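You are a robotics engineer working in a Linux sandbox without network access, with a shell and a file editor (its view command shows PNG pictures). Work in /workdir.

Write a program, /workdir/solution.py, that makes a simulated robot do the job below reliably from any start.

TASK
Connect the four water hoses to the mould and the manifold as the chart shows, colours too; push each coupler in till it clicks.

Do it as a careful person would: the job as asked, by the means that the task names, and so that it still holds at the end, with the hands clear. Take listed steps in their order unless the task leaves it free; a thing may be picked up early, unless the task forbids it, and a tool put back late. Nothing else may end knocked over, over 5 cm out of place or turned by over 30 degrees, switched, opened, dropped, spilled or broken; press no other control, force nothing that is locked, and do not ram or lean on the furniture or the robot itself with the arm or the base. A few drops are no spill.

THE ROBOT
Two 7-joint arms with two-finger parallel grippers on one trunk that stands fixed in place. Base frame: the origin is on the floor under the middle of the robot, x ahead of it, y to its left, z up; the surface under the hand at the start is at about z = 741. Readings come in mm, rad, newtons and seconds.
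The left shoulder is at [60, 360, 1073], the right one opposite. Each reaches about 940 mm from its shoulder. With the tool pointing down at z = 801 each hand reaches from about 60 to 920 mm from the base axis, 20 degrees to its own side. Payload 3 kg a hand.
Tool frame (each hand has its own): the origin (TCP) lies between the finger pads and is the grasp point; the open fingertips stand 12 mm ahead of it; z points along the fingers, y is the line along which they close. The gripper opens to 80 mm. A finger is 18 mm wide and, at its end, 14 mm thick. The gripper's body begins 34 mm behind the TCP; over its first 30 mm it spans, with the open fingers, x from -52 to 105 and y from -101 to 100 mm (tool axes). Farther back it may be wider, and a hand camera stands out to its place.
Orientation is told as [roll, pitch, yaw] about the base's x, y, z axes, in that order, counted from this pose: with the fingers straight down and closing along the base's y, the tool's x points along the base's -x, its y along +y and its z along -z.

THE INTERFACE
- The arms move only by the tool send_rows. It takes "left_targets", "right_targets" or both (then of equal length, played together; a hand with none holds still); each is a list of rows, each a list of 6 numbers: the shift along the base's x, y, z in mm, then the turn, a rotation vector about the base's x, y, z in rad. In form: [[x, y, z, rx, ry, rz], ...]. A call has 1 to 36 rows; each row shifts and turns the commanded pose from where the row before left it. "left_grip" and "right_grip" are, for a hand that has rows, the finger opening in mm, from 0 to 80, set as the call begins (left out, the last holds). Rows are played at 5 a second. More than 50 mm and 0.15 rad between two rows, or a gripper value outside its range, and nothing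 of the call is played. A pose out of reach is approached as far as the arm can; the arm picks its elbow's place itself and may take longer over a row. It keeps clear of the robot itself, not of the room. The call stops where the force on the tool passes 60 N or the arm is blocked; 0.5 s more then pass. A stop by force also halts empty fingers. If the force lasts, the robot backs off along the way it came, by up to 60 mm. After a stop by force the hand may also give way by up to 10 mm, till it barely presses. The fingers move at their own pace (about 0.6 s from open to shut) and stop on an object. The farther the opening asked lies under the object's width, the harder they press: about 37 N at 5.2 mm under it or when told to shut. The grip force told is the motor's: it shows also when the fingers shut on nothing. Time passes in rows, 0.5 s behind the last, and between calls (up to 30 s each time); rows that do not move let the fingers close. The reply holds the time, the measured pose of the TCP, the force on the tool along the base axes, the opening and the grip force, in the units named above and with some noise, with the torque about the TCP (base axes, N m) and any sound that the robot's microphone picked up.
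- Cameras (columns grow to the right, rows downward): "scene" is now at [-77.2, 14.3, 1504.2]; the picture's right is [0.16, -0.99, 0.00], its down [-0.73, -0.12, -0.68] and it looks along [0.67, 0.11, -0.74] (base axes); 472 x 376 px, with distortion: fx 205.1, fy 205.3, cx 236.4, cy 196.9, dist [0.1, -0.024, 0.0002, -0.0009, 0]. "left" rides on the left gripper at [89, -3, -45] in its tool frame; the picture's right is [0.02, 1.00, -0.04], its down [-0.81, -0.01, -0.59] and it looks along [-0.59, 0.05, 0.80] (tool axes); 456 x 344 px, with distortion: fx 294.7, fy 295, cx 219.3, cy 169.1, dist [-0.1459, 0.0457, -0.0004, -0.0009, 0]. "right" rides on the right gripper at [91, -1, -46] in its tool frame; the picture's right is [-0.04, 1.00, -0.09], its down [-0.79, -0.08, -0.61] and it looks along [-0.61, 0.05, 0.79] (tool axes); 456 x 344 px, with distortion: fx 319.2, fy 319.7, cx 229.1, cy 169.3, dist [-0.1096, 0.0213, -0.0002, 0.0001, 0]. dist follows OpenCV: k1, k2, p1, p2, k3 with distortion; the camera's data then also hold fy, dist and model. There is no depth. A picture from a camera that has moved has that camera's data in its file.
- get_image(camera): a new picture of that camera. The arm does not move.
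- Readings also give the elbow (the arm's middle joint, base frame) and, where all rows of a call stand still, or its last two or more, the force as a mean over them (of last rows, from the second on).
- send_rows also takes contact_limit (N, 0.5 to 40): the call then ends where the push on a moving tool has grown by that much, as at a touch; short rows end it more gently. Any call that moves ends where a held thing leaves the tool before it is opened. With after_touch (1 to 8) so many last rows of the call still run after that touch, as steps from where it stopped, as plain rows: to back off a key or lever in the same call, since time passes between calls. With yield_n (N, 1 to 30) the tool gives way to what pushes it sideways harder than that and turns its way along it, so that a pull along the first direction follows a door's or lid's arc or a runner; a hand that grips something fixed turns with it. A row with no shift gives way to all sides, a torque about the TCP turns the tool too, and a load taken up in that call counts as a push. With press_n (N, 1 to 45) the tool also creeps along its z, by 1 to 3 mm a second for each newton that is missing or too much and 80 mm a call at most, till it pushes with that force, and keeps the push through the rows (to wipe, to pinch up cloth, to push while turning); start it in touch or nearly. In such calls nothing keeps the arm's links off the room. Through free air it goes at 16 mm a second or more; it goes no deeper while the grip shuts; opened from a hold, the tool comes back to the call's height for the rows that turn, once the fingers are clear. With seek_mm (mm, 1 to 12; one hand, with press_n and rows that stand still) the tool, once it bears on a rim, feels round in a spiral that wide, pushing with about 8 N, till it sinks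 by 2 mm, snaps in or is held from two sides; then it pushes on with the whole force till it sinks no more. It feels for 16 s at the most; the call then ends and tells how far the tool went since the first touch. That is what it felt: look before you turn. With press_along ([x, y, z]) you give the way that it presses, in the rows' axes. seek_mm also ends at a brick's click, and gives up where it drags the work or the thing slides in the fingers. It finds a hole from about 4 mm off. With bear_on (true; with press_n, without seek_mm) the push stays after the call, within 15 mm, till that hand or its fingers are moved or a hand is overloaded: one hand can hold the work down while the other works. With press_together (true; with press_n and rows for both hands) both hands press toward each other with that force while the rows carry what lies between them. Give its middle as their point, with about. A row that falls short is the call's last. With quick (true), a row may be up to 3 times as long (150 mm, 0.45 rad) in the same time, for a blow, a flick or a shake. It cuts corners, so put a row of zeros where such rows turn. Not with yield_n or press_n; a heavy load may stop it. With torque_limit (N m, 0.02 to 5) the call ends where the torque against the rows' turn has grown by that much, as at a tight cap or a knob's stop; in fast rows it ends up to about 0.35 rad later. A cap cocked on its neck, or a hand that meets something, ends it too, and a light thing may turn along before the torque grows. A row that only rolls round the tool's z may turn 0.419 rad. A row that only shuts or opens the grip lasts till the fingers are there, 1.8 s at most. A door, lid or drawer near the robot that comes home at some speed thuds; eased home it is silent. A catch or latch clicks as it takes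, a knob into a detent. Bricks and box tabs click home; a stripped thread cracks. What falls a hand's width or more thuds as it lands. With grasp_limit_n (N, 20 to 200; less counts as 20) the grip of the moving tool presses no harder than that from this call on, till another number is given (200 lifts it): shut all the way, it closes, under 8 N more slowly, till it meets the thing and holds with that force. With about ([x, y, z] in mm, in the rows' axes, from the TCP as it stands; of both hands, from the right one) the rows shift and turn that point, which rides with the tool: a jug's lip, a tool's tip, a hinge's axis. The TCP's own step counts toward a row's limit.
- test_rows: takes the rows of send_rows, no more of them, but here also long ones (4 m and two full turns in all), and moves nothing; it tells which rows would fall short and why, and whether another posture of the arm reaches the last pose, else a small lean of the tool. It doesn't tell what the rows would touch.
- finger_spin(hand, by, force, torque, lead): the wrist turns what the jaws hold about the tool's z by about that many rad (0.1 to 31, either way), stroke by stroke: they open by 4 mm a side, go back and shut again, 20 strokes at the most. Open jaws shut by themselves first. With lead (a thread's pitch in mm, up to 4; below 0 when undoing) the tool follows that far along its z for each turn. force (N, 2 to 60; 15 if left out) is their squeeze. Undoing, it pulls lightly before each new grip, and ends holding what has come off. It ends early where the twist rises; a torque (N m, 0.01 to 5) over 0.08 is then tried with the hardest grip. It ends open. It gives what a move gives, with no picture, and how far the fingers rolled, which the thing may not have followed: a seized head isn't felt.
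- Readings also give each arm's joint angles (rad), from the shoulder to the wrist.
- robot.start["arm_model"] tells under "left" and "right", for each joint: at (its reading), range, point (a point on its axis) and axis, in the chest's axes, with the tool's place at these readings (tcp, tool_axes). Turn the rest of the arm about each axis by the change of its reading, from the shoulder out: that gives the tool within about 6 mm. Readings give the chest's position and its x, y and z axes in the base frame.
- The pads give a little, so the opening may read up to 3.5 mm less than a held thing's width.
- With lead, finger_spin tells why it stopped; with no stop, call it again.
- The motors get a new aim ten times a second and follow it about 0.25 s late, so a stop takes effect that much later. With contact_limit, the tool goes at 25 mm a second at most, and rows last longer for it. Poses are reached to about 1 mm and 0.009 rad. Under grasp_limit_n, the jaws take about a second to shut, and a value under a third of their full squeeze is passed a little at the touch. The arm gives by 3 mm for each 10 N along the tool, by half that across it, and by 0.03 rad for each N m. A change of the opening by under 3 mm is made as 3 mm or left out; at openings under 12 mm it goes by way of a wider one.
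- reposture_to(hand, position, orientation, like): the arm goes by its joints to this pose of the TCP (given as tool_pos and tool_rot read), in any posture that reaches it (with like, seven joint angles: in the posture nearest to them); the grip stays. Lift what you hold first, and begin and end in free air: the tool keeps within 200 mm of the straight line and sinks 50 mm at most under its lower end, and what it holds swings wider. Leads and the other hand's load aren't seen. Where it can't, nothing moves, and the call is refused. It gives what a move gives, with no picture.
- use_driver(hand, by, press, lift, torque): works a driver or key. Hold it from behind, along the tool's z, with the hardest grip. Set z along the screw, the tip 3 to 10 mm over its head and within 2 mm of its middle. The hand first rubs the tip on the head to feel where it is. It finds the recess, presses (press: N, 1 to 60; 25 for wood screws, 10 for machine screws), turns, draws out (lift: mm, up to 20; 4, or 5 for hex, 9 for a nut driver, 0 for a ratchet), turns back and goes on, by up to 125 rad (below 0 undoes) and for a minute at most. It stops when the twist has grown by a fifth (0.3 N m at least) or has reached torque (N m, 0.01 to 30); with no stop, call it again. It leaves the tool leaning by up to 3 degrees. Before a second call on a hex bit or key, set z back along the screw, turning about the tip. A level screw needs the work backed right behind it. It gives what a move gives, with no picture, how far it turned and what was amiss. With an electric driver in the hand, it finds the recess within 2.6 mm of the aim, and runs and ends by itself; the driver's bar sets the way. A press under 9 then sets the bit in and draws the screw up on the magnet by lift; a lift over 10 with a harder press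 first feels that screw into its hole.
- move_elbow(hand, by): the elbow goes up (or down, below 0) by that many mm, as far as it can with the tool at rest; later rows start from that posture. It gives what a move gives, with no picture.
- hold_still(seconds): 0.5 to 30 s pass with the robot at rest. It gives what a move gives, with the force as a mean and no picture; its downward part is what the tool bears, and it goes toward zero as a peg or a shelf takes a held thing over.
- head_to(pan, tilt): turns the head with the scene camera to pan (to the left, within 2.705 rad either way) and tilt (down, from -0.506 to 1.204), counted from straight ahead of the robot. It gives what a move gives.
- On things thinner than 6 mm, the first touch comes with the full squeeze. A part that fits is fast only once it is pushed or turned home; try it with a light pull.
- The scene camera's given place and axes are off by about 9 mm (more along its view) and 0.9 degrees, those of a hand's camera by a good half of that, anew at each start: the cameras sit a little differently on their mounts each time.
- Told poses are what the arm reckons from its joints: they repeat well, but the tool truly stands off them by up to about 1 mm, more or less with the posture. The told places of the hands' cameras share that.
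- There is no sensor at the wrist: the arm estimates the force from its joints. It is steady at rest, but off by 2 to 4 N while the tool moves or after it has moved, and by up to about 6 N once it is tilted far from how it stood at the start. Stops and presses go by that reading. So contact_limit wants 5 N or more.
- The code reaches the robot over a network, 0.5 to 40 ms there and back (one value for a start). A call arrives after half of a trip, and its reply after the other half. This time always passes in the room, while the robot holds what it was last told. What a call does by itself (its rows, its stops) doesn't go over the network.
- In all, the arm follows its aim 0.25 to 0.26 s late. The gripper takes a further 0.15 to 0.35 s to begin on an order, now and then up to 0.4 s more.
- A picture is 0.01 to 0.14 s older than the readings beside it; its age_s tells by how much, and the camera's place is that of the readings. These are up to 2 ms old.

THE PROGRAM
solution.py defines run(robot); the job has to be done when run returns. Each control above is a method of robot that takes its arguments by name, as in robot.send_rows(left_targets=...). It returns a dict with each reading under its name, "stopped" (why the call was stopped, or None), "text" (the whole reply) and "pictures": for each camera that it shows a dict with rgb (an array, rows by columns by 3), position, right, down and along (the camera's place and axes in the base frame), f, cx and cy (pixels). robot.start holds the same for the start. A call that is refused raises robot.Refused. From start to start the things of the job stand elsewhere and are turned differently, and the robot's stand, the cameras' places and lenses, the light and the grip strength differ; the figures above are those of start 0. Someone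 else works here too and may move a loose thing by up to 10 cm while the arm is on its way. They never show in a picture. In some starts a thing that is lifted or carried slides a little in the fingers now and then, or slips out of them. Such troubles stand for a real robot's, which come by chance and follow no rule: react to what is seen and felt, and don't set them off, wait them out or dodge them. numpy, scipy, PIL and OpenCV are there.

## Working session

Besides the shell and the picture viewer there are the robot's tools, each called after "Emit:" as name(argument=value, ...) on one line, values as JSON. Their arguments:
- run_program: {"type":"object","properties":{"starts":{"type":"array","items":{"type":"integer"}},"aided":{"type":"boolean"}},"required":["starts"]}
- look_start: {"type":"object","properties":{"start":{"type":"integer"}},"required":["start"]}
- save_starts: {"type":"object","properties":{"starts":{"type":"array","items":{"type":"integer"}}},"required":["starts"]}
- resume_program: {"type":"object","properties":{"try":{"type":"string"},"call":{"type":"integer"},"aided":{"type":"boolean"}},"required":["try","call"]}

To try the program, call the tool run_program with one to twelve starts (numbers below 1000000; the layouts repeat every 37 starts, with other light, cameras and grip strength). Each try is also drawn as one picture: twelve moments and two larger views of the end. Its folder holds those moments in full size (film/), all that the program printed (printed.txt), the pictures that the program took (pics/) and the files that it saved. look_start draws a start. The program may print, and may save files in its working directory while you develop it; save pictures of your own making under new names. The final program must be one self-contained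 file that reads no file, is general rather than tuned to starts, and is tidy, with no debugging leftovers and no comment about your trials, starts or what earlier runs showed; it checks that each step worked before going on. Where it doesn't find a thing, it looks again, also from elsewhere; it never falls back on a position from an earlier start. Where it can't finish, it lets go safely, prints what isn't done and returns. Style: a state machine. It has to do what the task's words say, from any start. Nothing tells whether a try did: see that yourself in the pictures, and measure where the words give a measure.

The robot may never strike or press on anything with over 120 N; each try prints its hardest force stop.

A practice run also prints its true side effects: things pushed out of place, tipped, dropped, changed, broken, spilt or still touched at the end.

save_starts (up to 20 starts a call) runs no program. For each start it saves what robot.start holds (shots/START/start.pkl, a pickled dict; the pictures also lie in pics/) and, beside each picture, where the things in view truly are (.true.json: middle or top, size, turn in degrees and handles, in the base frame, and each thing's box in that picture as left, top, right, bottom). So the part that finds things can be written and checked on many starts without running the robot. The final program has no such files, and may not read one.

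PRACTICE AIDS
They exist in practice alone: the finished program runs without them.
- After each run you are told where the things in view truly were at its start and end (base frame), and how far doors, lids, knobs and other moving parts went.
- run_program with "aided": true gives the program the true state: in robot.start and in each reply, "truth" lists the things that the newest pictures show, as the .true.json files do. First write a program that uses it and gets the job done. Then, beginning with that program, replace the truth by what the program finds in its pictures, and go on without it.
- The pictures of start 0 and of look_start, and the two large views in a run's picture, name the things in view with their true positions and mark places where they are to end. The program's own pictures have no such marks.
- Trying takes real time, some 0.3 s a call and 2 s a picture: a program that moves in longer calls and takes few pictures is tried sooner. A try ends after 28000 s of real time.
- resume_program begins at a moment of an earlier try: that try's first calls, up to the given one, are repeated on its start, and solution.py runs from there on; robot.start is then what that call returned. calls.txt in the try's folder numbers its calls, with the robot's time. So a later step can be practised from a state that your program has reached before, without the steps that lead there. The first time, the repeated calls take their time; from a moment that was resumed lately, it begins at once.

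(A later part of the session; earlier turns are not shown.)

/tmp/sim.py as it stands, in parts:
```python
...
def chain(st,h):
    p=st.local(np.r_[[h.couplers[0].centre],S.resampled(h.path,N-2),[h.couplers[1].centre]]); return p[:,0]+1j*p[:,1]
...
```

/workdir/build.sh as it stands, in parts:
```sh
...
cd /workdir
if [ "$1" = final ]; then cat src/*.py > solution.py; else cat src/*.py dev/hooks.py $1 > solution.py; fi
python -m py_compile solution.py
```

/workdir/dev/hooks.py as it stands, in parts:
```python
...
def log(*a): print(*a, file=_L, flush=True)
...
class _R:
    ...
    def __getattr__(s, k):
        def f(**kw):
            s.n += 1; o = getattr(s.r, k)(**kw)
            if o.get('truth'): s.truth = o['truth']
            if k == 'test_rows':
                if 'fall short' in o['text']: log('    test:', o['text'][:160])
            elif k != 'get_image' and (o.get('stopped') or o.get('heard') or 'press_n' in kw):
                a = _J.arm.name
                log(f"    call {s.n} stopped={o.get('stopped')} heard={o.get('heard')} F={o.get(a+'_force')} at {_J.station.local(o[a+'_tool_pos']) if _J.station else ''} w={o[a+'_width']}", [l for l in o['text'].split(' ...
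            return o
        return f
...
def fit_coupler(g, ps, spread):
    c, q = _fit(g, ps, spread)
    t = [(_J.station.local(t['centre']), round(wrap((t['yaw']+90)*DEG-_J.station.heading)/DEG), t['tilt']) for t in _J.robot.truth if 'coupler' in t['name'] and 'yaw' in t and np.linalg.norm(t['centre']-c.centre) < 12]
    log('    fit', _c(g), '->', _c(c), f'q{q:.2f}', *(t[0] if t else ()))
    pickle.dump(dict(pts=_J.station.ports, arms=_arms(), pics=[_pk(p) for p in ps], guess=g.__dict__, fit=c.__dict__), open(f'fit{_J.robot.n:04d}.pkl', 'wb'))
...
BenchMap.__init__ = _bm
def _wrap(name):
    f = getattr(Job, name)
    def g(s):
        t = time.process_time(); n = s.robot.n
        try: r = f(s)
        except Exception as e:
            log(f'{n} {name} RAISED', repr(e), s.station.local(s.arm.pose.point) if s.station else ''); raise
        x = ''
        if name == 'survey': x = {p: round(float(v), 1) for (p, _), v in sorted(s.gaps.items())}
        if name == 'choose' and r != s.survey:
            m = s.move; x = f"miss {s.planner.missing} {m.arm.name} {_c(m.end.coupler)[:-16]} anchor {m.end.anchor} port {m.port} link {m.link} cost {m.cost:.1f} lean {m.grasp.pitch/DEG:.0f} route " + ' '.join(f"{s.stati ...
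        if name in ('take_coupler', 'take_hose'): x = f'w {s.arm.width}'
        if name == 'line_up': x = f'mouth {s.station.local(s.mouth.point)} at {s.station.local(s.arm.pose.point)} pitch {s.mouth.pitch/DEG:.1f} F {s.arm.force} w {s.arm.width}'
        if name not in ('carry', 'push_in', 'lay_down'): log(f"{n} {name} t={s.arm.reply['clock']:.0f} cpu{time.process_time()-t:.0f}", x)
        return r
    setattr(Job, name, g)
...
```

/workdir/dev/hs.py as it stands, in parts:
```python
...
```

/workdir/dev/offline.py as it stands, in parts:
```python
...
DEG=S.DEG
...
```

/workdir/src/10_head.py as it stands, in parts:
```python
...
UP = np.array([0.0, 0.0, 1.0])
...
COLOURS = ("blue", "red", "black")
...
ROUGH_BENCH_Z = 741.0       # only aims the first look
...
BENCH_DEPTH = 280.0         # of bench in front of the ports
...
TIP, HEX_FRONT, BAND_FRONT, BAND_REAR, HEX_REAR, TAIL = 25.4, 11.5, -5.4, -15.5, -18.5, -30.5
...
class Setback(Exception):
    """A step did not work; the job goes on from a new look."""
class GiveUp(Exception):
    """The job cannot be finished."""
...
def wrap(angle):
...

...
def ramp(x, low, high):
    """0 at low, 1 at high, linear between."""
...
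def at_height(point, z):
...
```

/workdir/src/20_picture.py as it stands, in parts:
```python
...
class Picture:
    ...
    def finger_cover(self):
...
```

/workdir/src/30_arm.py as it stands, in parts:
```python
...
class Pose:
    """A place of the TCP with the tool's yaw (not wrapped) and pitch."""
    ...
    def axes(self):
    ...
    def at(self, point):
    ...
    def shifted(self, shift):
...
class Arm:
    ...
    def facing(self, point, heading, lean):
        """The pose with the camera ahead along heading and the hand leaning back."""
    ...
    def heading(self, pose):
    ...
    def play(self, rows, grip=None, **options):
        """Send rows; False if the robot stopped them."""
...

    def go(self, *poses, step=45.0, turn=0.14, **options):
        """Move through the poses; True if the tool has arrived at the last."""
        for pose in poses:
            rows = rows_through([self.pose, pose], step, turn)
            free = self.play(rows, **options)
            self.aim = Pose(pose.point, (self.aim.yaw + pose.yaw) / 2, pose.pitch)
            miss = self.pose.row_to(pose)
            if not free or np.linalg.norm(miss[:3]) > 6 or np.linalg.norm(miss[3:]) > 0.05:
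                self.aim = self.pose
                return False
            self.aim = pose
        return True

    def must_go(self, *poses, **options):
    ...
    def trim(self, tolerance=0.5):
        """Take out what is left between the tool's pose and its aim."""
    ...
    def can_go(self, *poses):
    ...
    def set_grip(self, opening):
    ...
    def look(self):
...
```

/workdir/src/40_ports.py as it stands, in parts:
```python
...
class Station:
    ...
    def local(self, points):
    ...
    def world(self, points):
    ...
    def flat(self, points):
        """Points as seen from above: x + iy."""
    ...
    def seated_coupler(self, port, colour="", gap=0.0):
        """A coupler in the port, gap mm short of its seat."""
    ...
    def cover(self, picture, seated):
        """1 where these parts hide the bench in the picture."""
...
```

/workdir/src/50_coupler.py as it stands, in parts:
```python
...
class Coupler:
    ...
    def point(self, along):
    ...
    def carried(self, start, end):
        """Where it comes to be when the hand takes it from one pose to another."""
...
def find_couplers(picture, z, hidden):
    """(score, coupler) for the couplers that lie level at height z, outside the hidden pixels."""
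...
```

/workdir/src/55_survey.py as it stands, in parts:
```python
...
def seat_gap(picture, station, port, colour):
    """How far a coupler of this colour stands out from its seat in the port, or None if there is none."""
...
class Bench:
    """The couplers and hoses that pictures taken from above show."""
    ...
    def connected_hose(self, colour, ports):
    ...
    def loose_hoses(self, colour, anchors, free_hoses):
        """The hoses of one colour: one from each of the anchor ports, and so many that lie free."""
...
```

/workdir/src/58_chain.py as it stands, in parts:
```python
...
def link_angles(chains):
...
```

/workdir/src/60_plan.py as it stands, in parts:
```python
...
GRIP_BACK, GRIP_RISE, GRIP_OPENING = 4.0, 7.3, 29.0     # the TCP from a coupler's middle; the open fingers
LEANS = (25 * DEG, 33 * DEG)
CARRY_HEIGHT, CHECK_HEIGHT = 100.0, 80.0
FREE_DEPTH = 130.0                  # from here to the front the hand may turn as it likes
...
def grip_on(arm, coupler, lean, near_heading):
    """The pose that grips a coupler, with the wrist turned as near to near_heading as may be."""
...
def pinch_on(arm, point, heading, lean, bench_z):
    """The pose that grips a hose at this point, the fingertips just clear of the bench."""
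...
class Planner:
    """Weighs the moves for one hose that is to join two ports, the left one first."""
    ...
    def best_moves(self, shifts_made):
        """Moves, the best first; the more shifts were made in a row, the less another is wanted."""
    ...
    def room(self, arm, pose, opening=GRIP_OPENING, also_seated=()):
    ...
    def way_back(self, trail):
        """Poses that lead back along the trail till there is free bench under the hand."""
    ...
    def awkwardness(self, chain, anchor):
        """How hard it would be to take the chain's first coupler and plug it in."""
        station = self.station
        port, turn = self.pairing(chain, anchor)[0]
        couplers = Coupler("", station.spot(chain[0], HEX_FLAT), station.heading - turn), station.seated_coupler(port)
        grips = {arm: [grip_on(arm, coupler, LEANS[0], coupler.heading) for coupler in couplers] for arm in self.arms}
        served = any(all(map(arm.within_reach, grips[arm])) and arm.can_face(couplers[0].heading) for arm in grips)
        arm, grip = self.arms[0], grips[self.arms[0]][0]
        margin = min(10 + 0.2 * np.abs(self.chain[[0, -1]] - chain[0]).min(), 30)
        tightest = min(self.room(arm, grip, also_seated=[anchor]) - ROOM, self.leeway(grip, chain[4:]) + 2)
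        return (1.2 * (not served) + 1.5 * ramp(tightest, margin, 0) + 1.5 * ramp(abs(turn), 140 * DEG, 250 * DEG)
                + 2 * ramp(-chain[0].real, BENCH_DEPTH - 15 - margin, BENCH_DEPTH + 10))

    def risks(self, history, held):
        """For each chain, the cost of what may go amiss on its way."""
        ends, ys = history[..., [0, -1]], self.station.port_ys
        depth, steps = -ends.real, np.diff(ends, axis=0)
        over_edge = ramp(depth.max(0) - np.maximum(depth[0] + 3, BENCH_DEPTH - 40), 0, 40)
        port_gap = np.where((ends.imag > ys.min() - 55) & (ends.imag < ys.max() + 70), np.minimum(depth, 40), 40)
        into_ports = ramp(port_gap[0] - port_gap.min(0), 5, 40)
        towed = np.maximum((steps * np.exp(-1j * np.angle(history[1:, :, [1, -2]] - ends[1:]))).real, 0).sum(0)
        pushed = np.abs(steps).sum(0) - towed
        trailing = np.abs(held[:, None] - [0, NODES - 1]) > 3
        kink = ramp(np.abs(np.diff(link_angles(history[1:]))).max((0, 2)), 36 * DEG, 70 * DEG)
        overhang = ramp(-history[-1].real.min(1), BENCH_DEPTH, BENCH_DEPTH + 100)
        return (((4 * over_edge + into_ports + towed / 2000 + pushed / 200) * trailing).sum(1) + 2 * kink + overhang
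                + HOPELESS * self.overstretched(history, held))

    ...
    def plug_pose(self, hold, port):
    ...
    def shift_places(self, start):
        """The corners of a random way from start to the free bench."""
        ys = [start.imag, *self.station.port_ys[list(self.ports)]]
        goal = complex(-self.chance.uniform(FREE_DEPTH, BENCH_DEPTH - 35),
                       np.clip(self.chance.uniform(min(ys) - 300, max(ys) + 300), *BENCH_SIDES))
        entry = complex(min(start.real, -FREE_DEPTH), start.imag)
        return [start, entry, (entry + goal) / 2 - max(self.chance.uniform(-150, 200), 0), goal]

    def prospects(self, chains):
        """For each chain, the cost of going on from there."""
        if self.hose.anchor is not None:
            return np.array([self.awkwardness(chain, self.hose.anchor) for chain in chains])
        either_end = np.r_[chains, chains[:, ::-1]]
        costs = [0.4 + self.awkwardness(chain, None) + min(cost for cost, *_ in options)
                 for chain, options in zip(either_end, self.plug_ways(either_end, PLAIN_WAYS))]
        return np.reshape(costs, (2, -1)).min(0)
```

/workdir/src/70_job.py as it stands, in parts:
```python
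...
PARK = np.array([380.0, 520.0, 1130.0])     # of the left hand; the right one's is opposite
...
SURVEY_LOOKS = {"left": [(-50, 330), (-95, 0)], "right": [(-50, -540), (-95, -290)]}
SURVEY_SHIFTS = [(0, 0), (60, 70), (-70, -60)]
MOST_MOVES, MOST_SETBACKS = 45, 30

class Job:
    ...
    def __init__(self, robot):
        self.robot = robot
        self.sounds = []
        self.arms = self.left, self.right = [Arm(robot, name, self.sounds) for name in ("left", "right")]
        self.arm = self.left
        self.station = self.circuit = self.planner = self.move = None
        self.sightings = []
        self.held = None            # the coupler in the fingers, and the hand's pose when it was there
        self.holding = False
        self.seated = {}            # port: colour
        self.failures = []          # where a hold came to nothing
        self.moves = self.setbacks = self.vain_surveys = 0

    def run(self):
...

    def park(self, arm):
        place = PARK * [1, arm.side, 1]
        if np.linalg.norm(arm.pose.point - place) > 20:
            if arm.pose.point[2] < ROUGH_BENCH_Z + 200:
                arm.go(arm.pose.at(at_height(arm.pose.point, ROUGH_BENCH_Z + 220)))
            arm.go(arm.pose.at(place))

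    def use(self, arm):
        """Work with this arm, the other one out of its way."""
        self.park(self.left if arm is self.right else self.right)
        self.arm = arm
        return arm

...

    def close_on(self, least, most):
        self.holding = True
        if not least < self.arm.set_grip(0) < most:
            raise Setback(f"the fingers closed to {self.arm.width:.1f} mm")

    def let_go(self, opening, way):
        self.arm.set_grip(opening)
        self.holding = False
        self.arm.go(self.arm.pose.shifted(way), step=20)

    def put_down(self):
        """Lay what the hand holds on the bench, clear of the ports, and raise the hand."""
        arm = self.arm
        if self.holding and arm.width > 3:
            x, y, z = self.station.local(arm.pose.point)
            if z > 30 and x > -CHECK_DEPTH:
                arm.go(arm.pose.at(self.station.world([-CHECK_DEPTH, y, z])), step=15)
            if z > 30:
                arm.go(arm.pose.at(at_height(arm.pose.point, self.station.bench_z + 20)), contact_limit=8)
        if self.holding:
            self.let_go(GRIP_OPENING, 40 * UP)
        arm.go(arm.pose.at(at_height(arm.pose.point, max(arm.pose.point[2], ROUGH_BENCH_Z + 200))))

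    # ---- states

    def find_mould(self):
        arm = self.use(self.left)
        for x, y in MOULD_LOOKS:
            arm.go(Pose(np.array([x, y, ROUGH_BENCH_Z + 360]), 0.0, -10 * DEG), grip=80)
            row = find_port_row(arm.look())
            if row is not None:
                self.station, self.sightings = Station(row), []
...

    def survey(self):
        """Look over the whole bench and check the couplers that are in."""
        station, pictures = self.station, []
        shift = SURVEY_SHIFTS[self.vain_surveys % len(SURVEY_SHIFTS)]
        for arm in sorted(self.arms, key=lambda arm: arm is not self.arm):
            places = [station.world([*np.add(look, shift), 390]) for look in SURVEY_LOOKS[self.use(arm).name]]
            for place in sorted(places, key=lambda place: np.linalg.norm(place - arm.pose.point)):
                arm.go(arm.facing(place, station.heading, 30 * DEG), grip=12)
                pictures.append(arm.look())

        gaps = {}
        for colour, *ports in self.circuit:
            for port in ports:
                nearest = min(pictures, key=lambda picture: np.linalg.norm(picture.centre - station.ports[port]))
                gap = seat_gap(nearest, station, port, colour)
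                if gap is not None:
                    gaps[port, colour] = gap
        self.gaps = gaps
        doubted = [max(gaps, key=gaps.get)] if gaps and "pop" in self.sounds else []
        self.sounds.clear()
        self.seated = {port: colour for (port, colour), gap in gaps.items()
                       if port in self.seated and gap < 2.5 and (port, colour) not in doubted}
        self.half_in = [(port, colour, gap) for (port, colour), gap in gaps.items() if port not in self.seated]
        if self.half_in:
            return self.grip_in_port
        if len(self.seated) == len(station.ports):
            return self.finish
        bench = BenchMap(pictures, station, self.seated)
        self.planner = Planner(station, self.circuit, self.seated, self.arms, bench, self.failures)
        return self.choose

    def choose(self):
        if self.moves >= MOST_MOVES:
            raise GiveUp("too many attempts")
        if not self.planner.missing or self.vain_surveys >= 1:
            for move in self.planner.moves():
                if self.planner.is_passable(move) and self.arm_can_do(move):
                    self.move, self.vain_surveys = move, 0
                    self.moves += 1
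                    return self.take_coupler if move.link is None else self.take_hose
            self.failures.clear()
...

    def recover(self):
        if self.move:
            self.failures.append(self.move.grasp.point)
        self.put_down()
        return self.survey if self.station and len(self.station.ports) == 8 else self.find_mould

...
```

View /workdir/v/m.png

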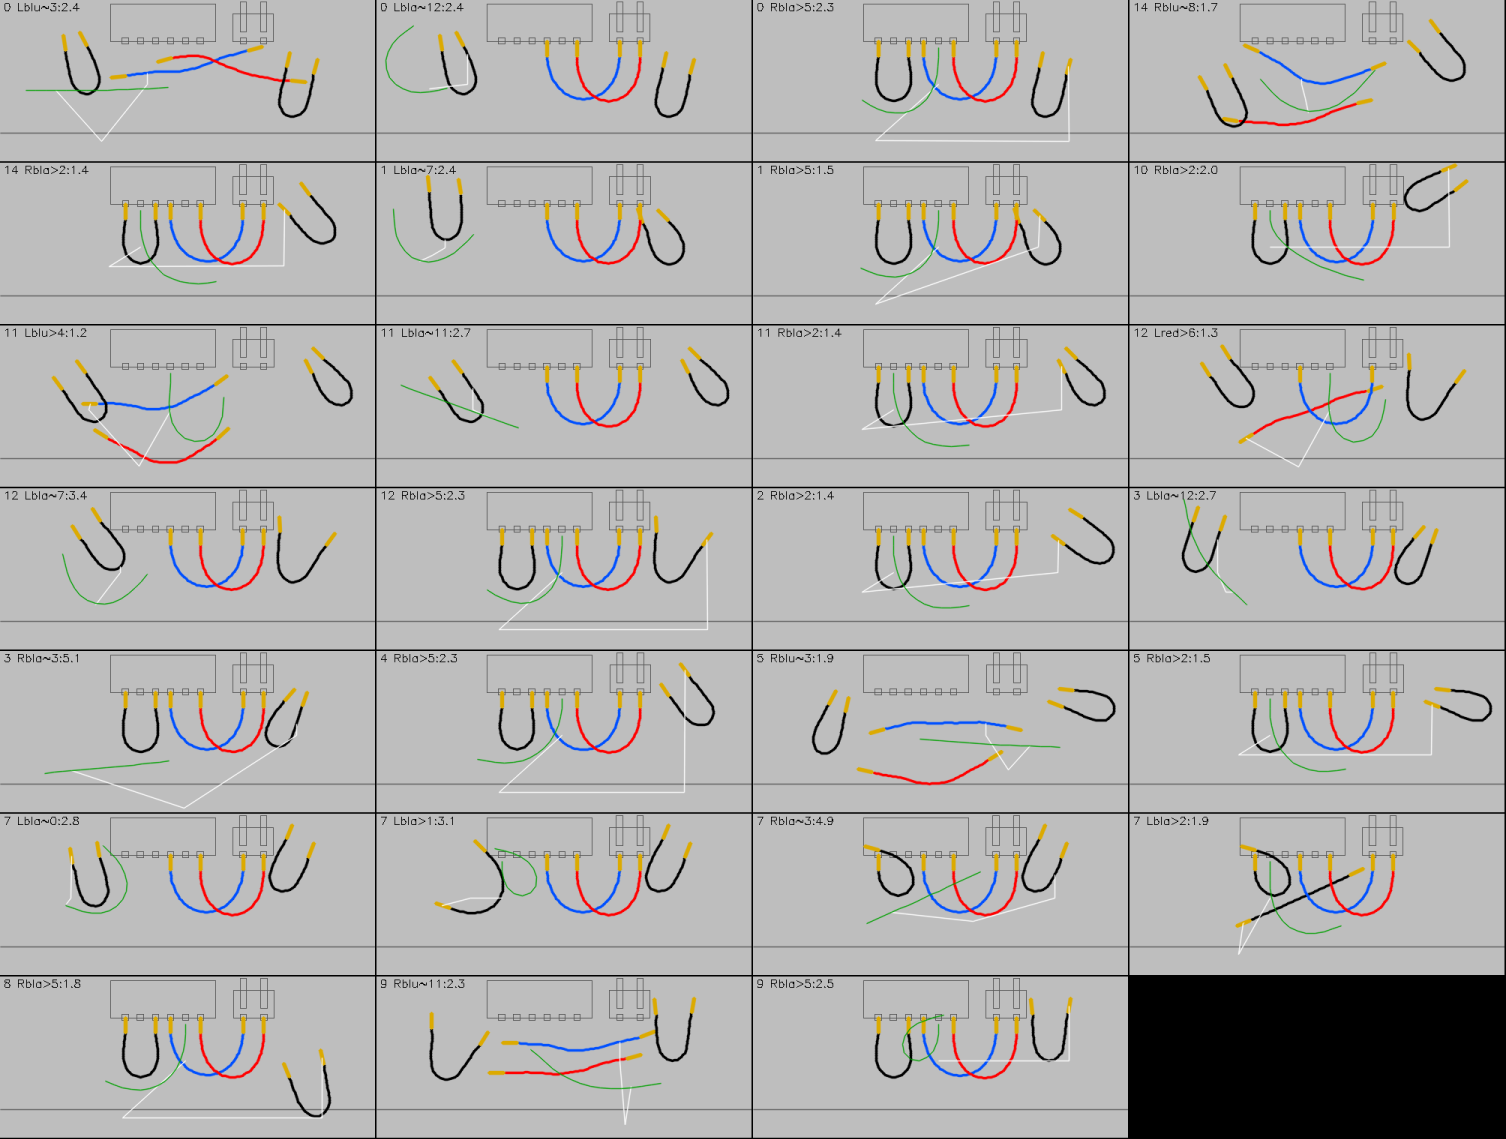

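```bash
cd /workdir && python - <<'E'
s=open('src/60_plan.py').read()
s=s.replace('''        kink = ramp(np.abs(np.diff(link_angles(history[1:]))).max((0, 2)), 36 * DEG, 70 * DEG)
''','''        angles = link_angles(history[1:])
        curl = np.ptp(angles, axis=2)
        kink = (ramp(np.abs(np.diff(angles)).max((0, 2)), 36 * DEG, 70 * DEG)
                + 2 * ramp(curl.max(0) - np.maximum(curl[0], 215 * DEG), 0, 100 * DEG))
''')
s=s.replace('''        return (1.2 * (not served) + 1.5 * ramp(tightest, margin, 0) + 1.5 * ramp(abs(turn), 140 * DEG, 250 * DEG)
                + 2 * ramp(-chain[0].real, BENCH_DEPTH - 15 - margin, BENCH_DEPTH + 10))
''','''        cost = ((not served) + ramp(tightest, margin, 0) + ramp(tightest, 0, -40) + 2 * ramp(abs(turn), 2.4, 4.4)
                + 2 * ramp(-chain[0].real, BENCH_DEPTH - 15 - margin, BENCH_DEPTH + 10))
        return cost * (1.5 if anchor is None else 3)
''')
s=s.replace("costs = [0.4 + self.awkwardness(chain, None)","costs = [self.awkwardness(chain, None)")
s=s.replace('''        entry = complex(min(start.real, -FREE_DEPTH), start.imag)
        return [start, entry, (entry + goal) / 2 - max(self.chance.uniform(-150, 200), 0), goal]''','''        detours = np.maximum(self.chance.uniform(-200, 200, 2), 0)
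        entry = complex(min(start.real, -FREE_DEPTH - detours[0]), start.imag)
        middle = (entry + goal) / 2
        return [start, entry, complex(min(middle.real, -FREE_DEPTH - detours[1]), middle.imag), goal]''')
open('src/60_plan.py','w').write(s)

s=open('src/70_job.py').read()
s=s.replace("MOST_MOVES, MOST_SETBACKS = 45, 30","WIDE_OPEN, TOW_LIMIT = 80.0, 15.0           # mm; N\nMOST_MOVES, MOST_SETBACKS = 45, 30")
s=s.replace('''        self.held = None            # the coupler in the fingers, and the hand's pose when it was there
        self.holding = False
        self.seated = {}            # port: colour
        self.failures = []          # where a hold came to nothing
        self.moves = self.setbacks = self.vain_surveys = 0
''','''        self.planners = []
        self.chance = np.random.default_rng(0)
        self.held = None            # the coupler in the fingers, and the hand's pose when it was there
        self.trail = []             # the poses passed since the fingers closed
        self.target = None          # (port, colour) of the coupler that is to be pushed in
        self.gaps = {}              # (port, colour): how far that coupler was last seen to stand out
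        self.seated = {}            # port: colour
        self.failures = []          # where a hold came to nothing
        self.moves = self.shifts = self.setbacks = self.vain_surveys = 0
''')
a=s.index('    def close_on'); b=s.index('    # ---- states')
s=s[:a]+'''    def close_on(self, least, most):
        self.trail = [self.arm.pose]
        if not least < self.arm.set_grip(0) < most:
            raise Setback(f"the fingers closed to {self.arm.width:.1f} mm")

    def let_go(self, way):
        """Open a little, draw the fingers clear along way, then open wide and rise."""
        arm = self.arm
        arm.set_grip(max(GRIP_OPENING + 1, arm.width + 8))
        self.trail = []
        arm.go(arm.pose.shifted(way), step=12)
        arm.set_grip(WIDE_OPEN)
        self.rise(arm)

    def put_down(self):
        """Lay what the hand holds on free bench, and raise the hand."""
        arm, trail = self.arm, self.trail
        if len(trail) > 1 and arm.width > 3:
            arm.go(*self.planner.way_back(trail + [arm.pose]), step=5, turn=0.1, contact_limit=TOW_LIMIT)
            arm.go(arm.pose.at(at_height(arm.pose.point, self.station.bench_z + LAY_HEIGHT)), step=5, contact_limit=8)
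        if trail:
            self.let_go(40 * UP)
        self.rise(arm)

'''+s[b:]
a=s.index('    def park('); b=s.index('    def use(')
s=s[:a]+'''    def rise(self, arm):
        if arm.pose.point[2] < ROUGH_BENCH_Z + 190:
            arm.go(arm.pose.at(at_height(arm.pose.point, ROUGH_BENCH_Z + 200)), step=20)

    def park(self, arm):
        place = PARK * [1, arm.side, 1]
        if np.linalg.norm(arm.pose.point - place) > 20:
            self.rise(arm)
            arm.go(arm.pose.at(place))

'''+s[b:]
s=s.replace("grip=80","grip=WIDE_OPEN")
a=s.index('    def survey'); b=s.index('    def recover')
s=s[:a]+'''    def survey(self):
        """Look over the whole bench and check the couplers that are in."""
        station, pictures = self.station, []
        shift = SURVEY_SHIFTS[self.vain_surveys % len(SURVEY_SHIFTS)]
        for arm in sorted(self.arms, key=lambda arm: arm is not self.arm):
            places = [station.world([*np.add(look, shift), 390]) for look in SURVEY_LOOKS[self.use(arm).name]]
            for place in sorted(places, key=lambda place: np.linalg.norm(place - arm.pose.point)):
                arm.go(arm.facing(place, station.heading, 30 * DEG))
                pictures.append(arm.look())

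        self.gaps = {}
        for colour, *ports in self.circuit:
            for port in ports:
                nearest = min(pictures, key=lambda picture: np.linalg.norm(picture.centre - station.ports[port]))
                gap = seat_gap(nearest, station, port, colour)
                if gap is not None:
                    self.gaps[port, colour] = gap
        doubted = [max(self.gaps, key=self.gaps.get)] if self.gaps and "pop" in self.sounds else []
        self.sounds.clear()
        self.seated = {port: colour for (port, colour), gap in self.gaps.items()
                       if port in self.seated and gap < 2.5 and (port, colour) not in doubted}
        if len(self.seated) == len(station.ports):
            return self.finish
        if self.moves >= MOST_MOVES:
            raise GiveUp("too many attempts")
        if len(self.gaps) > len(self.seated):
            return self.grip_in_port
        self.planners = self.plan_for(Bench(pictures, station, self.seated))
        return self.choose

    def plan_for(self, bench):
        """A planner for each hose that is still to be connected."""
        loose, connected = {}, []
        for colour in COLOURS:
            pairs = [tuple(ports) for wanted, *ports in self.circuit if wanted == colour]
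            free, begun, done = ([pair for pair in pairs if sum(port in self.seated for port in pair) == count]
                                 for count in range(3))
            anchors = {port: pair for pair in begun for port in pair if port in self.seated}
            connected += [bench.connected_hose(colour, pair) for pair in done]
            for hose in bench.loose_hoses(colour, anchors, len(free)):
                loose[hose] = anchors.get(hose.anchor) or min(free)
        return [Planner(hose, sorted(pair, key=lambda port: -self.station.port_ys[port]),
                        [other for other in [*loose, *connected] if other is not hose],
                        self.station, self.seated, self.arms, self.failures, self.chance)
                for hose, pair in loose.items()]

    def choose(self):
        """Choose the next move; if a coupler is missing or nothing can be done, look again from elsewhere."""
        seen = len(self.seated) + sum(len(planner.hose.in_sight) for planner in self.planners)
        if seen == len(self.station.ports) or self.vain_surveys:
            for self.planner in sorted(self.planners, key=Planner.place_in_line):
                for move in itertools.islice(self.planner.best_moves(self.shifts), 40):
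                    if self.arm_can_do(move):
                        self.move, self.vain_surveys = move, 0
                        self.moves += 1
                        return self.take_coupler if move.hold.coupler else self.take_hose
            self.failures.clear()
        self.vain_surveys += 1
        if self.vain_surveys > 2 * len(SURVEY_SHIFTS):
            raise GiveUp("no loose coupler can be found or reached")
        return self.survey

    def arm_can_do(self, move):
        poses = [move.grasp.shifted(200 * UP), move.grasp, *move.route]
        if move.port is not None:
            poses.append(self.planner.plug_pose(move.hold, move.port))
        return self.use(move.hold.arm).can_go(*poses)

    def take_coupler(self):
        """Measure the coupler from close by, and grip it."""
        arm, move, expected = self.arm, self.move, self.move.hold.coupler
        arm.must_go(move.grasp.shifted(200 * UP), move.grasp.shifted(110 * UP), grip=GRIP_OPENING)
        high = arm.look()
        hidden = np.maximum(self.station.cover(high, self.seated), high.finger_cover())
        found = [coupler for _, coupler in find_couplers(high, expected.centre[2], hidden)
                 if coupler.colour == expected.colour and np.linalg.norm(coupler.centre - expected.centre) < 14
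                 and abs(wrap(coupler.heading - expected.heading)) < 20 * DEG]
        if not found:
            raise Setback("the coupler is not where it was")
        arm.must_go(move.grasp.shifted(45 * UP), step=15)
        coupler, match = fit_coupler(found[0], [high, arm.look()], (4, 4, 6, 0.15, 0.1, 0.2, 0.02))
        if match < 0.68 or np.linalg.norm((coupler.centre - expected.centre)[:2]) > 14:
            raise Setback("the coupler is not to be seen clearly")
        if abs(coupler.rise) < 5 * DEG and coupler.centre[2] < expected.centre[2] + 1.5:
            coupler = replace(coupler, centre=at_height(coupler.centre, expected.centre[2]), rise=0.0)

        grasp = grip_on(arm, coupler, move.grasp.pitch, arm.heading(move.grasp))
        grasp.pitch = min(grasp.pitch, 36 * DEG)
        if self.planner.room(arm, grasp) < 3:
            grasp.pitch = move.grasp.pitch
        arm.must_go(grasp.shifted(28 * UP), step=8)
        arm.trim(0.8)
        arm.must_go(grasp, step=5, contact_limit=10)
        arm.trim()
        self.close_on(15, 21)
        pose = arm.pose
        across = pose.axes[:, 1]
        centre = coupler.centre - across * ((coupler.centre - pose.point) @ across)
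        self.held = replace(coupler, centre=centre, heading=arm.heading(pose)), pose
        return self.carry

    def take_hose(self):
        """Find the piece of hose from two sides, and grip it."""
        arm, move, bench_z = self.arm, self.move, self.station.bench_z
        arm.must_go(move.grasp.shifted(200 * UP), grip=WIDE_OPEN)
        pictures = []
        for aside in (-30, 30):
            arm.must_go(move.grasp.shifted(115 * UP + aside * move.grasp.axes[:, 1]))
            pictures.append(arm.look())
        shift = locate_hose(pictures, self.planner.hose.colour, move.hold.piece, bench_z)
        if shift is None:
            raise Setback("the hose is not where it was")
        grasp = pinch_on(arm, move.hold.piece.mean(0) + shift, arm.heading(move.grasp), move.grasp.pitch, bench_z)
        if self.planner.room(arm, grasp) < 2:
            raise Setback("there is no room to grip the hose")
        arm.must_go(grasp.shifted(100 * UP), grasp.shifted(30 * UP), step=15, grip=GRIP_OPENING)
        if not arm.go(grasp, step=5, contact_limit=8) and arm.pose.point[2] > grasp.point[2] + 3:
            raise Setback("the fingers met something beside the hose")
        self.close_on(3, 12)
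        return self.carry

    def carry(self):
        arm, width = self.arm, self.arm.width
        for pose in self.move.route:
            arm.must_go(pose, step=10, turn=0.1, contact_limit=TOW_LIMIT)
            self.trail.append(pose)
            if arm.width < width - 3.5:
                raise Setback("it slipped out of the fingers")
        return self.lay_down if self.move.port is None else self.line_up

    def lay_down(self):
        arm = self.arm
        arm.go(arm.aim.at(at_height(arm.aim.point, self.station.bench_z + LAY_HEIGHT)), step=5, contact_limit=8)
        self.let_go(40 * UP)
        self.shifts += 1
        return self.survey

    def line_up(self):
        """See how the coupler sits in the fingers, and bring its spigot before the port."""
        arm, station = self.arm, self.station
        picture = arm.look()
        pose = arm.pose
        coupler, match = fit_coupler(self.held[0].carried(self.held[1], pose), [picture], (3, 1, 3, 0.02, 0.02, 0.3, 0.001))
        if match < 0.85:
            raise Setback("the coupler has slid in the fingers")
        level = Pose(pose.point, pose.yaw + wrap(station.heading - coupler.heading),
                     np.clip(pose.pitch - coupler.rise, 20 * DEG, 38 * DEG))
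        mouth = level.shifted(station.ports[self.move.port] - coupler.carried(pose, level).point(TIP))
        self.target = self.move.port, coupler.colour
        self.trail.append(mouth.shifted(-30 * station.inward + 10 * UP))
        arm.must_go(self.trail[-1], step=12)
        arm.must_go(mouth.shifted(-5 * station.inward), step=5, contact_limit=TOW_LIMIT)
        arm.trim()
        return self.push_in

    def grip_in_port(self):
        """Take hold of a coupler that is in its port but not home."""
        station = self.station
        self.moves += 1
        self.target = next((port, colour) for port, colour in self.gaps if port not in self.seated)
        coupler = station.seated_coupler(*self.target, self.gaps[self.target])
        arm = self.use(min(self.arms, key=lambda arm: np.linalg.norm(arm.shoulder - coupler.centre)))
        grasp = grip_on(arm, coupler, LEANS[0], station.heading)
        arm.must_go(grasp.shifted(150 * UP - 25 * station.inward), grip=GRIP_OPENING)
        arm.must_go(grasp.shifted(30 * UP - 5 * station.inward), step=15)
        arm.must_go(grasp, step=5, contact_limit=10)
        arm.trim()
        self.close_on(15, 21)
        return self.push_in

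    def push_in(self):
        arm, inward = self.arm, self.station.inward
        port, colour = self.target
        heard = len(self.sounds)
        for force in (30, 45, 45):
            arm.play(arm.REST * 3, press_n=force, press_along=inward.tolist(), seek_mm=5)
            if self.sounds[heard:][-1:] == ["snap"]:
                self.seated[port] = colour
                self.shifts = 0
                self.let_go(45 * UP - 12 * inward)
                return self.survey
            if arm.width < 12:
                break
        raise Setback("the coupler did not snap in")

'''+s[b:]
open('src/70_job.py','w').write(s)
s=open('src/60_plan.py').read()
s=s.replace("CARRY_HEIGHT, CHECK_HEIGHT = 100.0, 80.0","CARRY_HEIGHT, LAY_HEIGHT = 95.0, 19.0")
open('src/60_plan.py','w').write(s)
s=open('src/30_arm.py').read()
s=s.replace("step=45.0, turn=0.14","step=35.0, turn=0.14")
open('src/30_arm.py','w').write(s)

s=open('dev/hooks.py').read()
s=s.replace('BenchMap','Bench')
a=s.index("            m = s.move; x ="); b=s.index("        if name in ('take_coupler'")
s=s[:a]+'''            m = s.move; P = s.planner; st = s.station
            x = f"{m.hold.arm.name} {P.hose.colour} node {m.hold.node} anchor {P.hose.anchor} port {m.port} cost {m.cost:.1f} lean {m.grasp.pitch/DEG:.0f} route " + ' '.join(f"{st.local(p.point)[:2].round().astype(int)}@{(m.hold.arm.heading(p)-st.heading)/DEG:.0f}" for p in m.route)
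            pickle.dump(dict(chain=P.chain, colour=P.hose.colour, anchor=P.hose.anchor, node=m.hold.node, port=m.port, cost=m.cost, arm=m.hold.arm.name, places=np.array([st.flat(p.point) for p in m.route]), turns=np.array([p.yaw-m.grasp.yaw for p in m.route])), open(f'mv{n:04d}.pkl', 'wb'))
'''+s[b:]
s=s.replace("f'mouth {s.station.local(s.mouth.point)} at {s.station.local(s.arm.pose.point)} pitch {s.mouth.pitch/DEG:.1f}","f'at {s.station.local(s.arm.pose.point)} pitch {s.arm.pose.pitch/DEG:.1f}")
s=s.replace(""", [l for l in o['text'].split('\\n') if not re.match('left_|right_|chest|head|clock|heard', l)] if 'press_n' in kw else '')""",")")
s=s.replace("stopped={o.get('stopped')}","stopped={str(o.get('stopped')).split('): ')[-1].split('; the comm')[0]}")
s=s.replace("def _wrap(name):","""_lh = locate_hose
def locate_hose(ps, c, piece, z):
    r = _lh(ps, c, piece, z); log('    hose', _J.station.local(piece.mean(0)), r); return r
MOST_MOVES, MOST_SETBACKS = 22, 10
def _wrap(name):""")
open('dev/hooks.py','w').write(s)
E
./build.sh && OMP_NUM_THREADS=1 python dev/offline.py
```

```text
0 31s Lblu~3:2.1 Rblu>S:0.7 Lblu>4:0.4 Rred>R:1.5 Lred>6:0.4 Lbla~12:1.9 Lbla>3:0.5 Lbla>1:0.5 Rbla~0:2.9 Lbla>2:2.1 Lbla>5:0.4
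14 14s Rblu~2:1.4 Rblu>4:0.6 Rblu>S:0.4 Rred>R:0.6 Lred>6:0.5 Lbla>3:0.6 Lbla>1:0.5 Rbla>2:1.8 Rbla>5:0.5
1 18s Rblu>S:0.5 Lblu>4:0.4 Lred>6:0.5 Rred>R:0.4 Lbla~12:1.9 Rbla>3:0.6 Lbla>1:0.5 Rbla~14:2.9 Lbla>2:2.1 Rbla>5:0.4
10 7s Rblu>S:0.5 Lblu>4:0.4 Rred>R:0.5 Lred>6:0.5 Lbla>3:0.8 Lbla>1:0.5 Rbla~0:3.4 Rbla>5:0.5 Lbla>2:0.4
11 16s Lblu>4:1.2 Rblu>S:0.4 Rred>R:0.6 Lred>6:0.5 Lbla~12:2.3 Lbla>3:0.6 Lbla>1:0.5 Rbla>2:2.0 Rbla>5:0.4
12 21s Rblu>S:0.7 Lblu>4:0.4 Lred>6:1.4 Rred>R:0.4 Lbla~7:3.6 Lbla>3:0.4 Lbla>1:0.4 Rbla~0:3.3 Lbla>2:2.4 Lbla>5:0.4
2 7s Rblu>S:0.5 Lblu>4:0.4 Rred>R:0.5 Lred>6:0.4 Lbla>3:0.6 Lbla>1:0.4 Rbla>2:1.7 Rbla>5:0.4
3 17s Rblu>S:0.6 Rblu>4:0.4 Rred>R:0.4 Lred>6:0.5 Lbla~7:2.6 Lbla>3:0.5 Lbla>1:0.5 Rbla~3:5.5 Lbla~0:2.0 Rbla>5:0.5 Lbla>2:0.4
4 8s Rblu>S:0.5 Lblu>4:0.4 Rred>R:0.4 Lred>6:0.4 Lbla>3:0.6 Lbla>1:0.4 Rbla>5:4.1 Lbla>2:0.4
5 12s Lblu~3:1.5 Rblu>S:0.5 Lblu>4:0.4 Lred>6:0.9 Rred>R:0.4 Lbla>3:0.7 Lbla>1:0.4 Rbla>2:2.1 Rbla>5:0.4
7 18s Lblu>4:0.9 Rblu>S:0.5 Lred~14:0.8 Rred>R:0.5 Lred>6:0.5 Lbla~7:2.9 Lbla>3:0.5 Lbla>1:0.5 Rbla~3:5.5 Lbla>2:1.1 Lbla>5:0.5
8 13s Rblu>S:0.5 Lblu>4:0.4 Rred>R:0.5 Lred>6:0.5 Lbla>3:0.7 Lbla>1:0.5 Rbla~0:2.8 Lbla>2:1.2 Rbla>5:0.5
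9 17s Rblu~11:2.0 Rblu>S:0.5 Rblu>4:0.4 Lred>6:0.7 Rred>R:0.4 Lbla>3:0.6 Lbla>1:0.5 Rbla~0:3.3 Lbla>2:2.7 Rbla>5:0.4
```

Emit:
run_program(starts=[2,5], aided=true)

```text
start 2: the program ran to its end; ended at 1314 s after 711 calls; force stops 0; side effects: none; picture: runs/012_start2/film.png
truly, at the start (base frame, mm): blue water hose middle [477.0, 39.0, 751.0]; blue hose coupler middle [556.0, 219.0, 755.0], turned -47.0 degrees; blue hose coupler middle [563.0, -140.0, 755.0], turned -132.0 degrees; red water hose middle [406.0, 40.0, 751.0]; red hose coupler middle [414.0, 264.0, 755.0], turned 3.0 degrees; red hose coupler middle [388.0, -184.0, 755.0], turned 173.0 degrees; black water hose middle [453.0, 371.0, 751.0]; black hose coupler middle [540.0, 441.0, 755.0], turned -63.0 degrees; black hose coupler middle [580.0, 347.0, 755.0], turned -71.0 degrees; black water hose middle [617.0, -454.0, 752.0]; black hose coupler middle [630.0, -335.0, 755.0], turned -32.0 degrees; black hose coupler middle [719.0, -386.0, 755.0], turned -32.0 degrees; water chart middle [896.0, 196.0, 879.0], turned -66.0 degrees
truly, at the end (base frame, mm): blue water hose middle [516.0, -30.0, 779.0]; blue hose coupler middle [616.0, 94.0, 798.0], turned -86.0 degrees; blue hose coupler middle [631.0, -139.0, 798.0], turned -86.0 degrees; red water hose middle [516.0, -110.0, 782.0]; red hose coupler middle [622.0, -2.0, 798.0], turned -86.0 degrees; red hose coupler middle [635.0, -205.0, 798.0], turned -86.0 degrees; black water hose middle [453.0, 371.0, 751.0]; black hose coupler middle [540.0, 441.0, 755.0], turned -63.0 degrees; black hose coupler middle [580.0, 347.0, 755.0], turned -71.0 degrees; black water hose middle [617.0, -454.0, 752.0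]; black hose coupler middle [630.0, -335.0, 755.0], turned -32.0 degrees; black hose coupler middle [719.0, -386.0, 755.0], turned -32.0 degrees
Setback: the coupler did not snap in
Setback: the left hand did not arrive (stopped in row 2 (left hand): the force on the tool changed by as much as was asked; the commanded pose now lies on the row's line, as far along as the tool got)
Setback: the coupler did not snap in
Setback: the coupler did not snap in
Setback: the coupler did not snap in
Setback: the coupler did not snap in
Setback: the coupler did not snap in
Setback: the coupler did not snap in
Setback: the coupler did not snap in
Setback: the coupler did not snap in
Setback: the coupler did not snap in
Not done: black hose to 1, black hose to 3, black hose to 2, black hose to 5, blue hose to 4, red hose to 6

start 5: the program ran to its end; ended at 1224 s after 636 calls; force stops 0; side effects: none; picture: runs/012_start5/film.png
truly, at the start (base frame, mm): blue water hose middle [610.0, 7.0, 746.0]; blue hose coupler middle [592.0, 229.0, 750.0], turned 13.0 degrees; blue hose coupler middle [588.0, -215.0, 750.0], turned 167.0 degrees; red water hose middle [444.0, 53.0, 746.0]; red hose coupler middle [470.0, 271.0, 750.0], turned -14.0 degrees; red hose coupler middle [504.0, -154.0, 750.0], turned -150.0 degrees; black water hose middle [594.0, 382.0, 747.0]; black hose coupler middle [708.0, 364.0, 750.0], turned -118.0 degrees; black hose coupler middle [685.0, 319.0, 750.0], turned -103.0 degrees; black water hose middle [652.0, -468.0, 747.0]; black hose coupler middle [663.0, -347.0, 750.0], turned -23.0 degrees; black hose coupler middle [707.0, -380.0, 750.0], turned -5.0 degrees
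truly, at the end (base frame, mm): blue water hose middle [582.0, -40.0, 776.0]; blue hose coupler middle [693.0, 74.0, 793.0], turned -92.0 degrees; blue hose coupler middle [686.0, -159.0, 793.0], turned -92.0 degrees; red water hose middle [574.0, -120.0, 778.0]; red hose coupler middle [690.0, -22.0, 793.0], turned -92.0 degrees; red hose coupler middle [684.0, -225.0, 793.0], turned -92.0 degrees; black water hose middle [541.0, 137.0, 747.0]; black hose coupler middle [690.0, 186.0, 750.0], turned -85.0 degrees; black hose coupler middle [548.0, -14.0, 750.0], turned -156.0 degrees; black water hose middle [652.0, -468.0, 747.0]; black hose coupler middle [663.0, -347.0, 750.0], turned -23.0 degrees; black hose coupler middle [707.0, -380.0, 750.0], turned -5.0 degrees
Setback: the right hand did not arrive (stopped in row 2 (right hand): the force on the tool changed by as much as was asked; the commanded pose now lies on the row's line, as far along as the tool got)
Setback: the coupler did not snap in
Setback: the coupler did not snap in
Setback: the coupler did not snap in
Setback: the coupler did not snap in
Setback: the coupler did not snap in
Setback: the coupler did not snap in
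Setback: the coupler did not snap in
Setback: the coupler did not snap in
Setback: the coupler did not snap in
Setback: the coupler did not snap in
Not done: black hose to 1, black hose to 3, black hose to 2, black hose to 5, red hose to 6
```

```bash
cd /workdir && grep -v "fit\|take_c" runs/012_start2/log.txt | head -36 | cut -c1-200; echo; grep -v "fit\|take_c" runs/012_start5/log.txt | head -40 | cut -c1-200
```

```text
0 find_mould t=28 cpu2 
28 study_chart t=31 cpu0 
31 find_manifold t=62 cpu3 
60 survey t=86 cpu2 {}
73 choose t=75 cpu0 right blue node 0 anchor None port 6 cost 0.5 lean 25 route [ -80 -251]@-48 [-130 -254]@-48 [-130 -357]@-0 [-130 -257]@-0
94 line_up t=128 cpu0 at [ -33.9 -257.5   58.6] pitch 25.0 F [-2.  -0.2 -1.3] w 18.5
    call 99 stopped=it sank and bears again, or is held from two sides heard=snap F=[-2.3, 1.1, -1.2] at [ -14.5 -257.2   59.2] w=18.5
103 survey t=159 cpu2 {6: -2.5}
116 choose t=159 cpu1 left blue node 8 anchor 6 port None cost 5.1 lean 0 route [-197 -228]@-35 [-197 -228]@-35 [-191 -214]@-46 [-185 -200]@-53
    hose [-196.  -227.1   24.2] [-0.5 -0.9 -2.2]
117 take_hose t=175 cpu0 w 6.0
137 survey t=207 cpu2 {6: -2.2}
    test: left hand would fall short: row 20, 21, 22, 23, 24, 25, 26, 27 (row 20: joint 7 at its end (1 is at the shoulder); short by 31.0 mm and 0.279 rad; another postu
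150 choose t=212 cpu1 right blue node 8 anchor 6 port None cost 5.9 lean 0 route [-185 -201]@-232 [-185 -201]@-232 [-180 -216]@-243 [-175 -231]@-249
    hose [-183.9 -199.8   21.4] [-1.5 -1.3 -5.4]
153 take_hose t=230 cpu0 w 6.2
173 survey t=266 cpu2 {6: -2.4}
186 choose t=261 cpu1 right blue node 8 anchor 6 port None cost 5.4 lean 0 route [-194 -228]@-221 [-194 -228]@-221 [-176 -190]@-242 [-151 -153]@-254
    hose [-193.1 -226.2   19.9] [-1.2 -1.6  0.1]
188 take_hose t=290 cpu0 w 6.0
208 survey t=329 cpu2 {6: -2.8}
221 choose t=329 cpu1 left blue node 3 anchor 6 port None cost 2.1 lean 0 route [-181  -15]@93 [-181  -15]@93 [-166   -7]@85 [-150    0]@82
    hose [-182.   -14.8   14. ] [-4.  -0.5 -9. ]
222 take_hose t=346 cpu0 w 5.8
242 survey t=380 cpu2 {6: -2.6}
255 choose t=373 cpu0 left blue node 0 anchor 6 port 3 cost 0.4 lean 25 route [-137   84]@79 [-137   88]@79 [-130  -24]@0 [-130  -24]@0
275 line_up t=420 cpu0 at [-33.5 -24.6  59.5] pitch 25.6 F [-0.6 -0.2 -0.9] w 18.5
    call 283 stopped=it sank and bears again, or is held from two sides heard=snap F=[-2.5, 0.1, -1.8] at [-15.  -24.   59.6] w=18.5
287 survey t=448 cpu2 {3: -0.9, 6: -2.5}
300 choose t=448 cpu0 right red node 0 anchor None port 7 cost 0.5 lean 25 route [-255 -284]@-101 [-256 -288]@-101 [-130 -323]@0 [-130 -323]@0
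319 line_up t=482 cpu0 at [ -34.6 -323.5   57.7] pitch 25.1 F [-1.  -0.6 -2. ] w 18.5
    call 324 stopped=None heard=None F=[-3.9, 4.3, 2.3] at [ -16.4 -323.4   58.2] w=18.5
    call 325 stopped=None heard=None F=[-2.9, 7.1, 2.1] at [ -16.4 -323.5   58.2] w=18.5
    call 326 stopped=None heard=None F=[-3.6, 8.1, 4.0] at [ -16.4 -323.6   58.2] w=18.5
323 push_in RAISED Setback('the coupler did not snap in') [ -16.4 -323.6   58.2]
326 recover t=536 cpu0 

0 find_mould t=28 cpu2 
28 study_chart t=31 cpu0 
31 find_manifold t=62 cpu3 
60 survey t=84 cpu2 {}
73 choose t=84 cpu5 left blue node 2 anchor None port None cost 1.4 lean 0 route [ -95 -256]@56 [-138 -256]@56 [-139 -260]@54 [-140 -263]@56
    hose [ -95.2 -255.9    6.1] [0.  0.  1.9]
74 take_hose t=105 cpu0 w 5.9
94 survey t=139 cpu2 {}
107 choose t=139 cpu0 right blue node 0 anchor None port 6 cost 0.5 lean 25 route [-172 -316]@-126 [-174 -319]@-126 [-130 -357]@-63 [-130 -257]@0
123 line_up t=172 cpu0 at [ -34.8 -257.1   59.3] pitch 25.1 F [-2.5 -0.8  0.1] w 18.6
    call 129 stopped=it sank and bears again, or is held from two sides heard=snap F=[-3.9, -0.3, -4.2] at [ -16.  -256.6   59.2] w=18.6
133 survey t=204 cpu2 {6: -0.8}
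146 choose t=204 cpu0 left blue node 0 anchor 6 port 3 cost 0.4 lean 25 route [-119   57]@62 [-130   60]@62 [-130  -24]@0 [-130  -24]@0
166 line_up t=239 cpu0 at [-34.4 -23.9  60. ] pitch 24.8 F [ 0.   1.1 -2. ] w 18.4
    call 175 stopped=it sank and bears again, or is held from two sides heard=snap F=[-1.0, 0.3, -0.6] at [-15.4 -24.1  59.5] w=18.4
179 survey t=269 cpu2 {3: -0.2, 6: -0.9}
192 choose t=264 cpu1 left red node 14 anchor None port 5 cost 0.9 lean 25 route [-244  159]@77 [-243  163]@77 [-190   80]@38 [-130 -120]@0
208 line_up t=312 cpu0 at [ -34.6 -120.    58.2] pitch 25.2 F [ 0.   0.7 -1.4] w 18.6
    call 215 stopped=it sank and bears again, or is held from two sides heard=snap F=[-0.1, 1.3, -0.8] at [ -15.8 -119.9   58.7] w=18.6
219 survey t=337 cpu2 {3: -0.6, 5: 0.2, 6: -0.8}
232 choose t=337 cpu0 right red node 0 anchor 5 port 7 cost 0.4 lean 25 route [-252 -396]@-81 [-252 -400]@-81 [-130 -323]@-0 [-130 -323]@-0
252 line_up t=372 cpu0 at [ -35.  -323.2   59.1] pitch 25.3 F [-2.2 -0.3 -2.2] w 18.6
    call 258 stopped=it sank and bears again, or is held from two sides heard=snap F=[-4.8, 1.6, -2.4] at [ -15.5 -322.8   58.9] w=18.6
262 survey t=406 cpu2 {3: -0.6, 5: 0.2, 6: -0.8, 7: 0.2}
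275 choose t=406 cpu0 left black node 14 anchor None port 2 cost 0.7 lean 25 route [-31 222]@-13 [-130  221]@-13 [-250   24]@-13 [-130   24]@-0
290 line_up t=449 cpu0 at [-34.9  24.1  57.3] pitch 25.2 F [ 1.2  2.1 -1.7] w 18.6
    call 299 stopped=it sank and bears again, or is held from two sides heard=snap F=[0.6, 1.3, -0.3] at [-15.7  24.2  59.4] w=18.6
303 survey t=475 cpu2 {3: -0.6, 5: 0.1, 6: -0.5, 7: 0.5}
316 choose t=475 cpu5 right black node 12 anchor None port None cost 2.2 lean 30 route [-66  23]@7 [-304   23]@7 [-240   45]@-22 [-177   68]@-10
    hose [-66.2  22.8  18.7] [ 0.   0.  28.3]
317 take_hose t=495 cpu0 w 5.9
    call 329 stopped=the force on the tool changed by as much as was asked heard=None F=[-3.5, -1.0, -7.6] at [-66.   22.9  53.3] w=5.9
328 carry RAISED Setback("the right hand did not arrive (stopped in row 2 (right hand): the force on the tool changed by as much as was asked; the commanded pose now lies on the row's line, as far alo
329 recover t=504 cpu0 
333 survey t=521 cpu1 {3: -0.8, 5: 0.1, 6: -1.1, 7: -0.2}
346 choose t=521 cpu5 left black node 8 anchor None port None cost 2.6 lean 0 route [-173   -5]@176 [-302   -5]@176 [-263   14]@84 [-224   32]@75
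    hose [-172.3   -3.1   17.7] [0.  0.  2.3]
347 take_hose t=544 cpu0 w 5.9
    call 360 stopped=None heard=pop F=[-1.7, 0.6, -2.4] at [-301.7   -4.5   95.5] w=5.9
367 survey t=586 cpu0 {3: -1.0, 5: 0.1, 6: -0.9, 7: 0.1}
```

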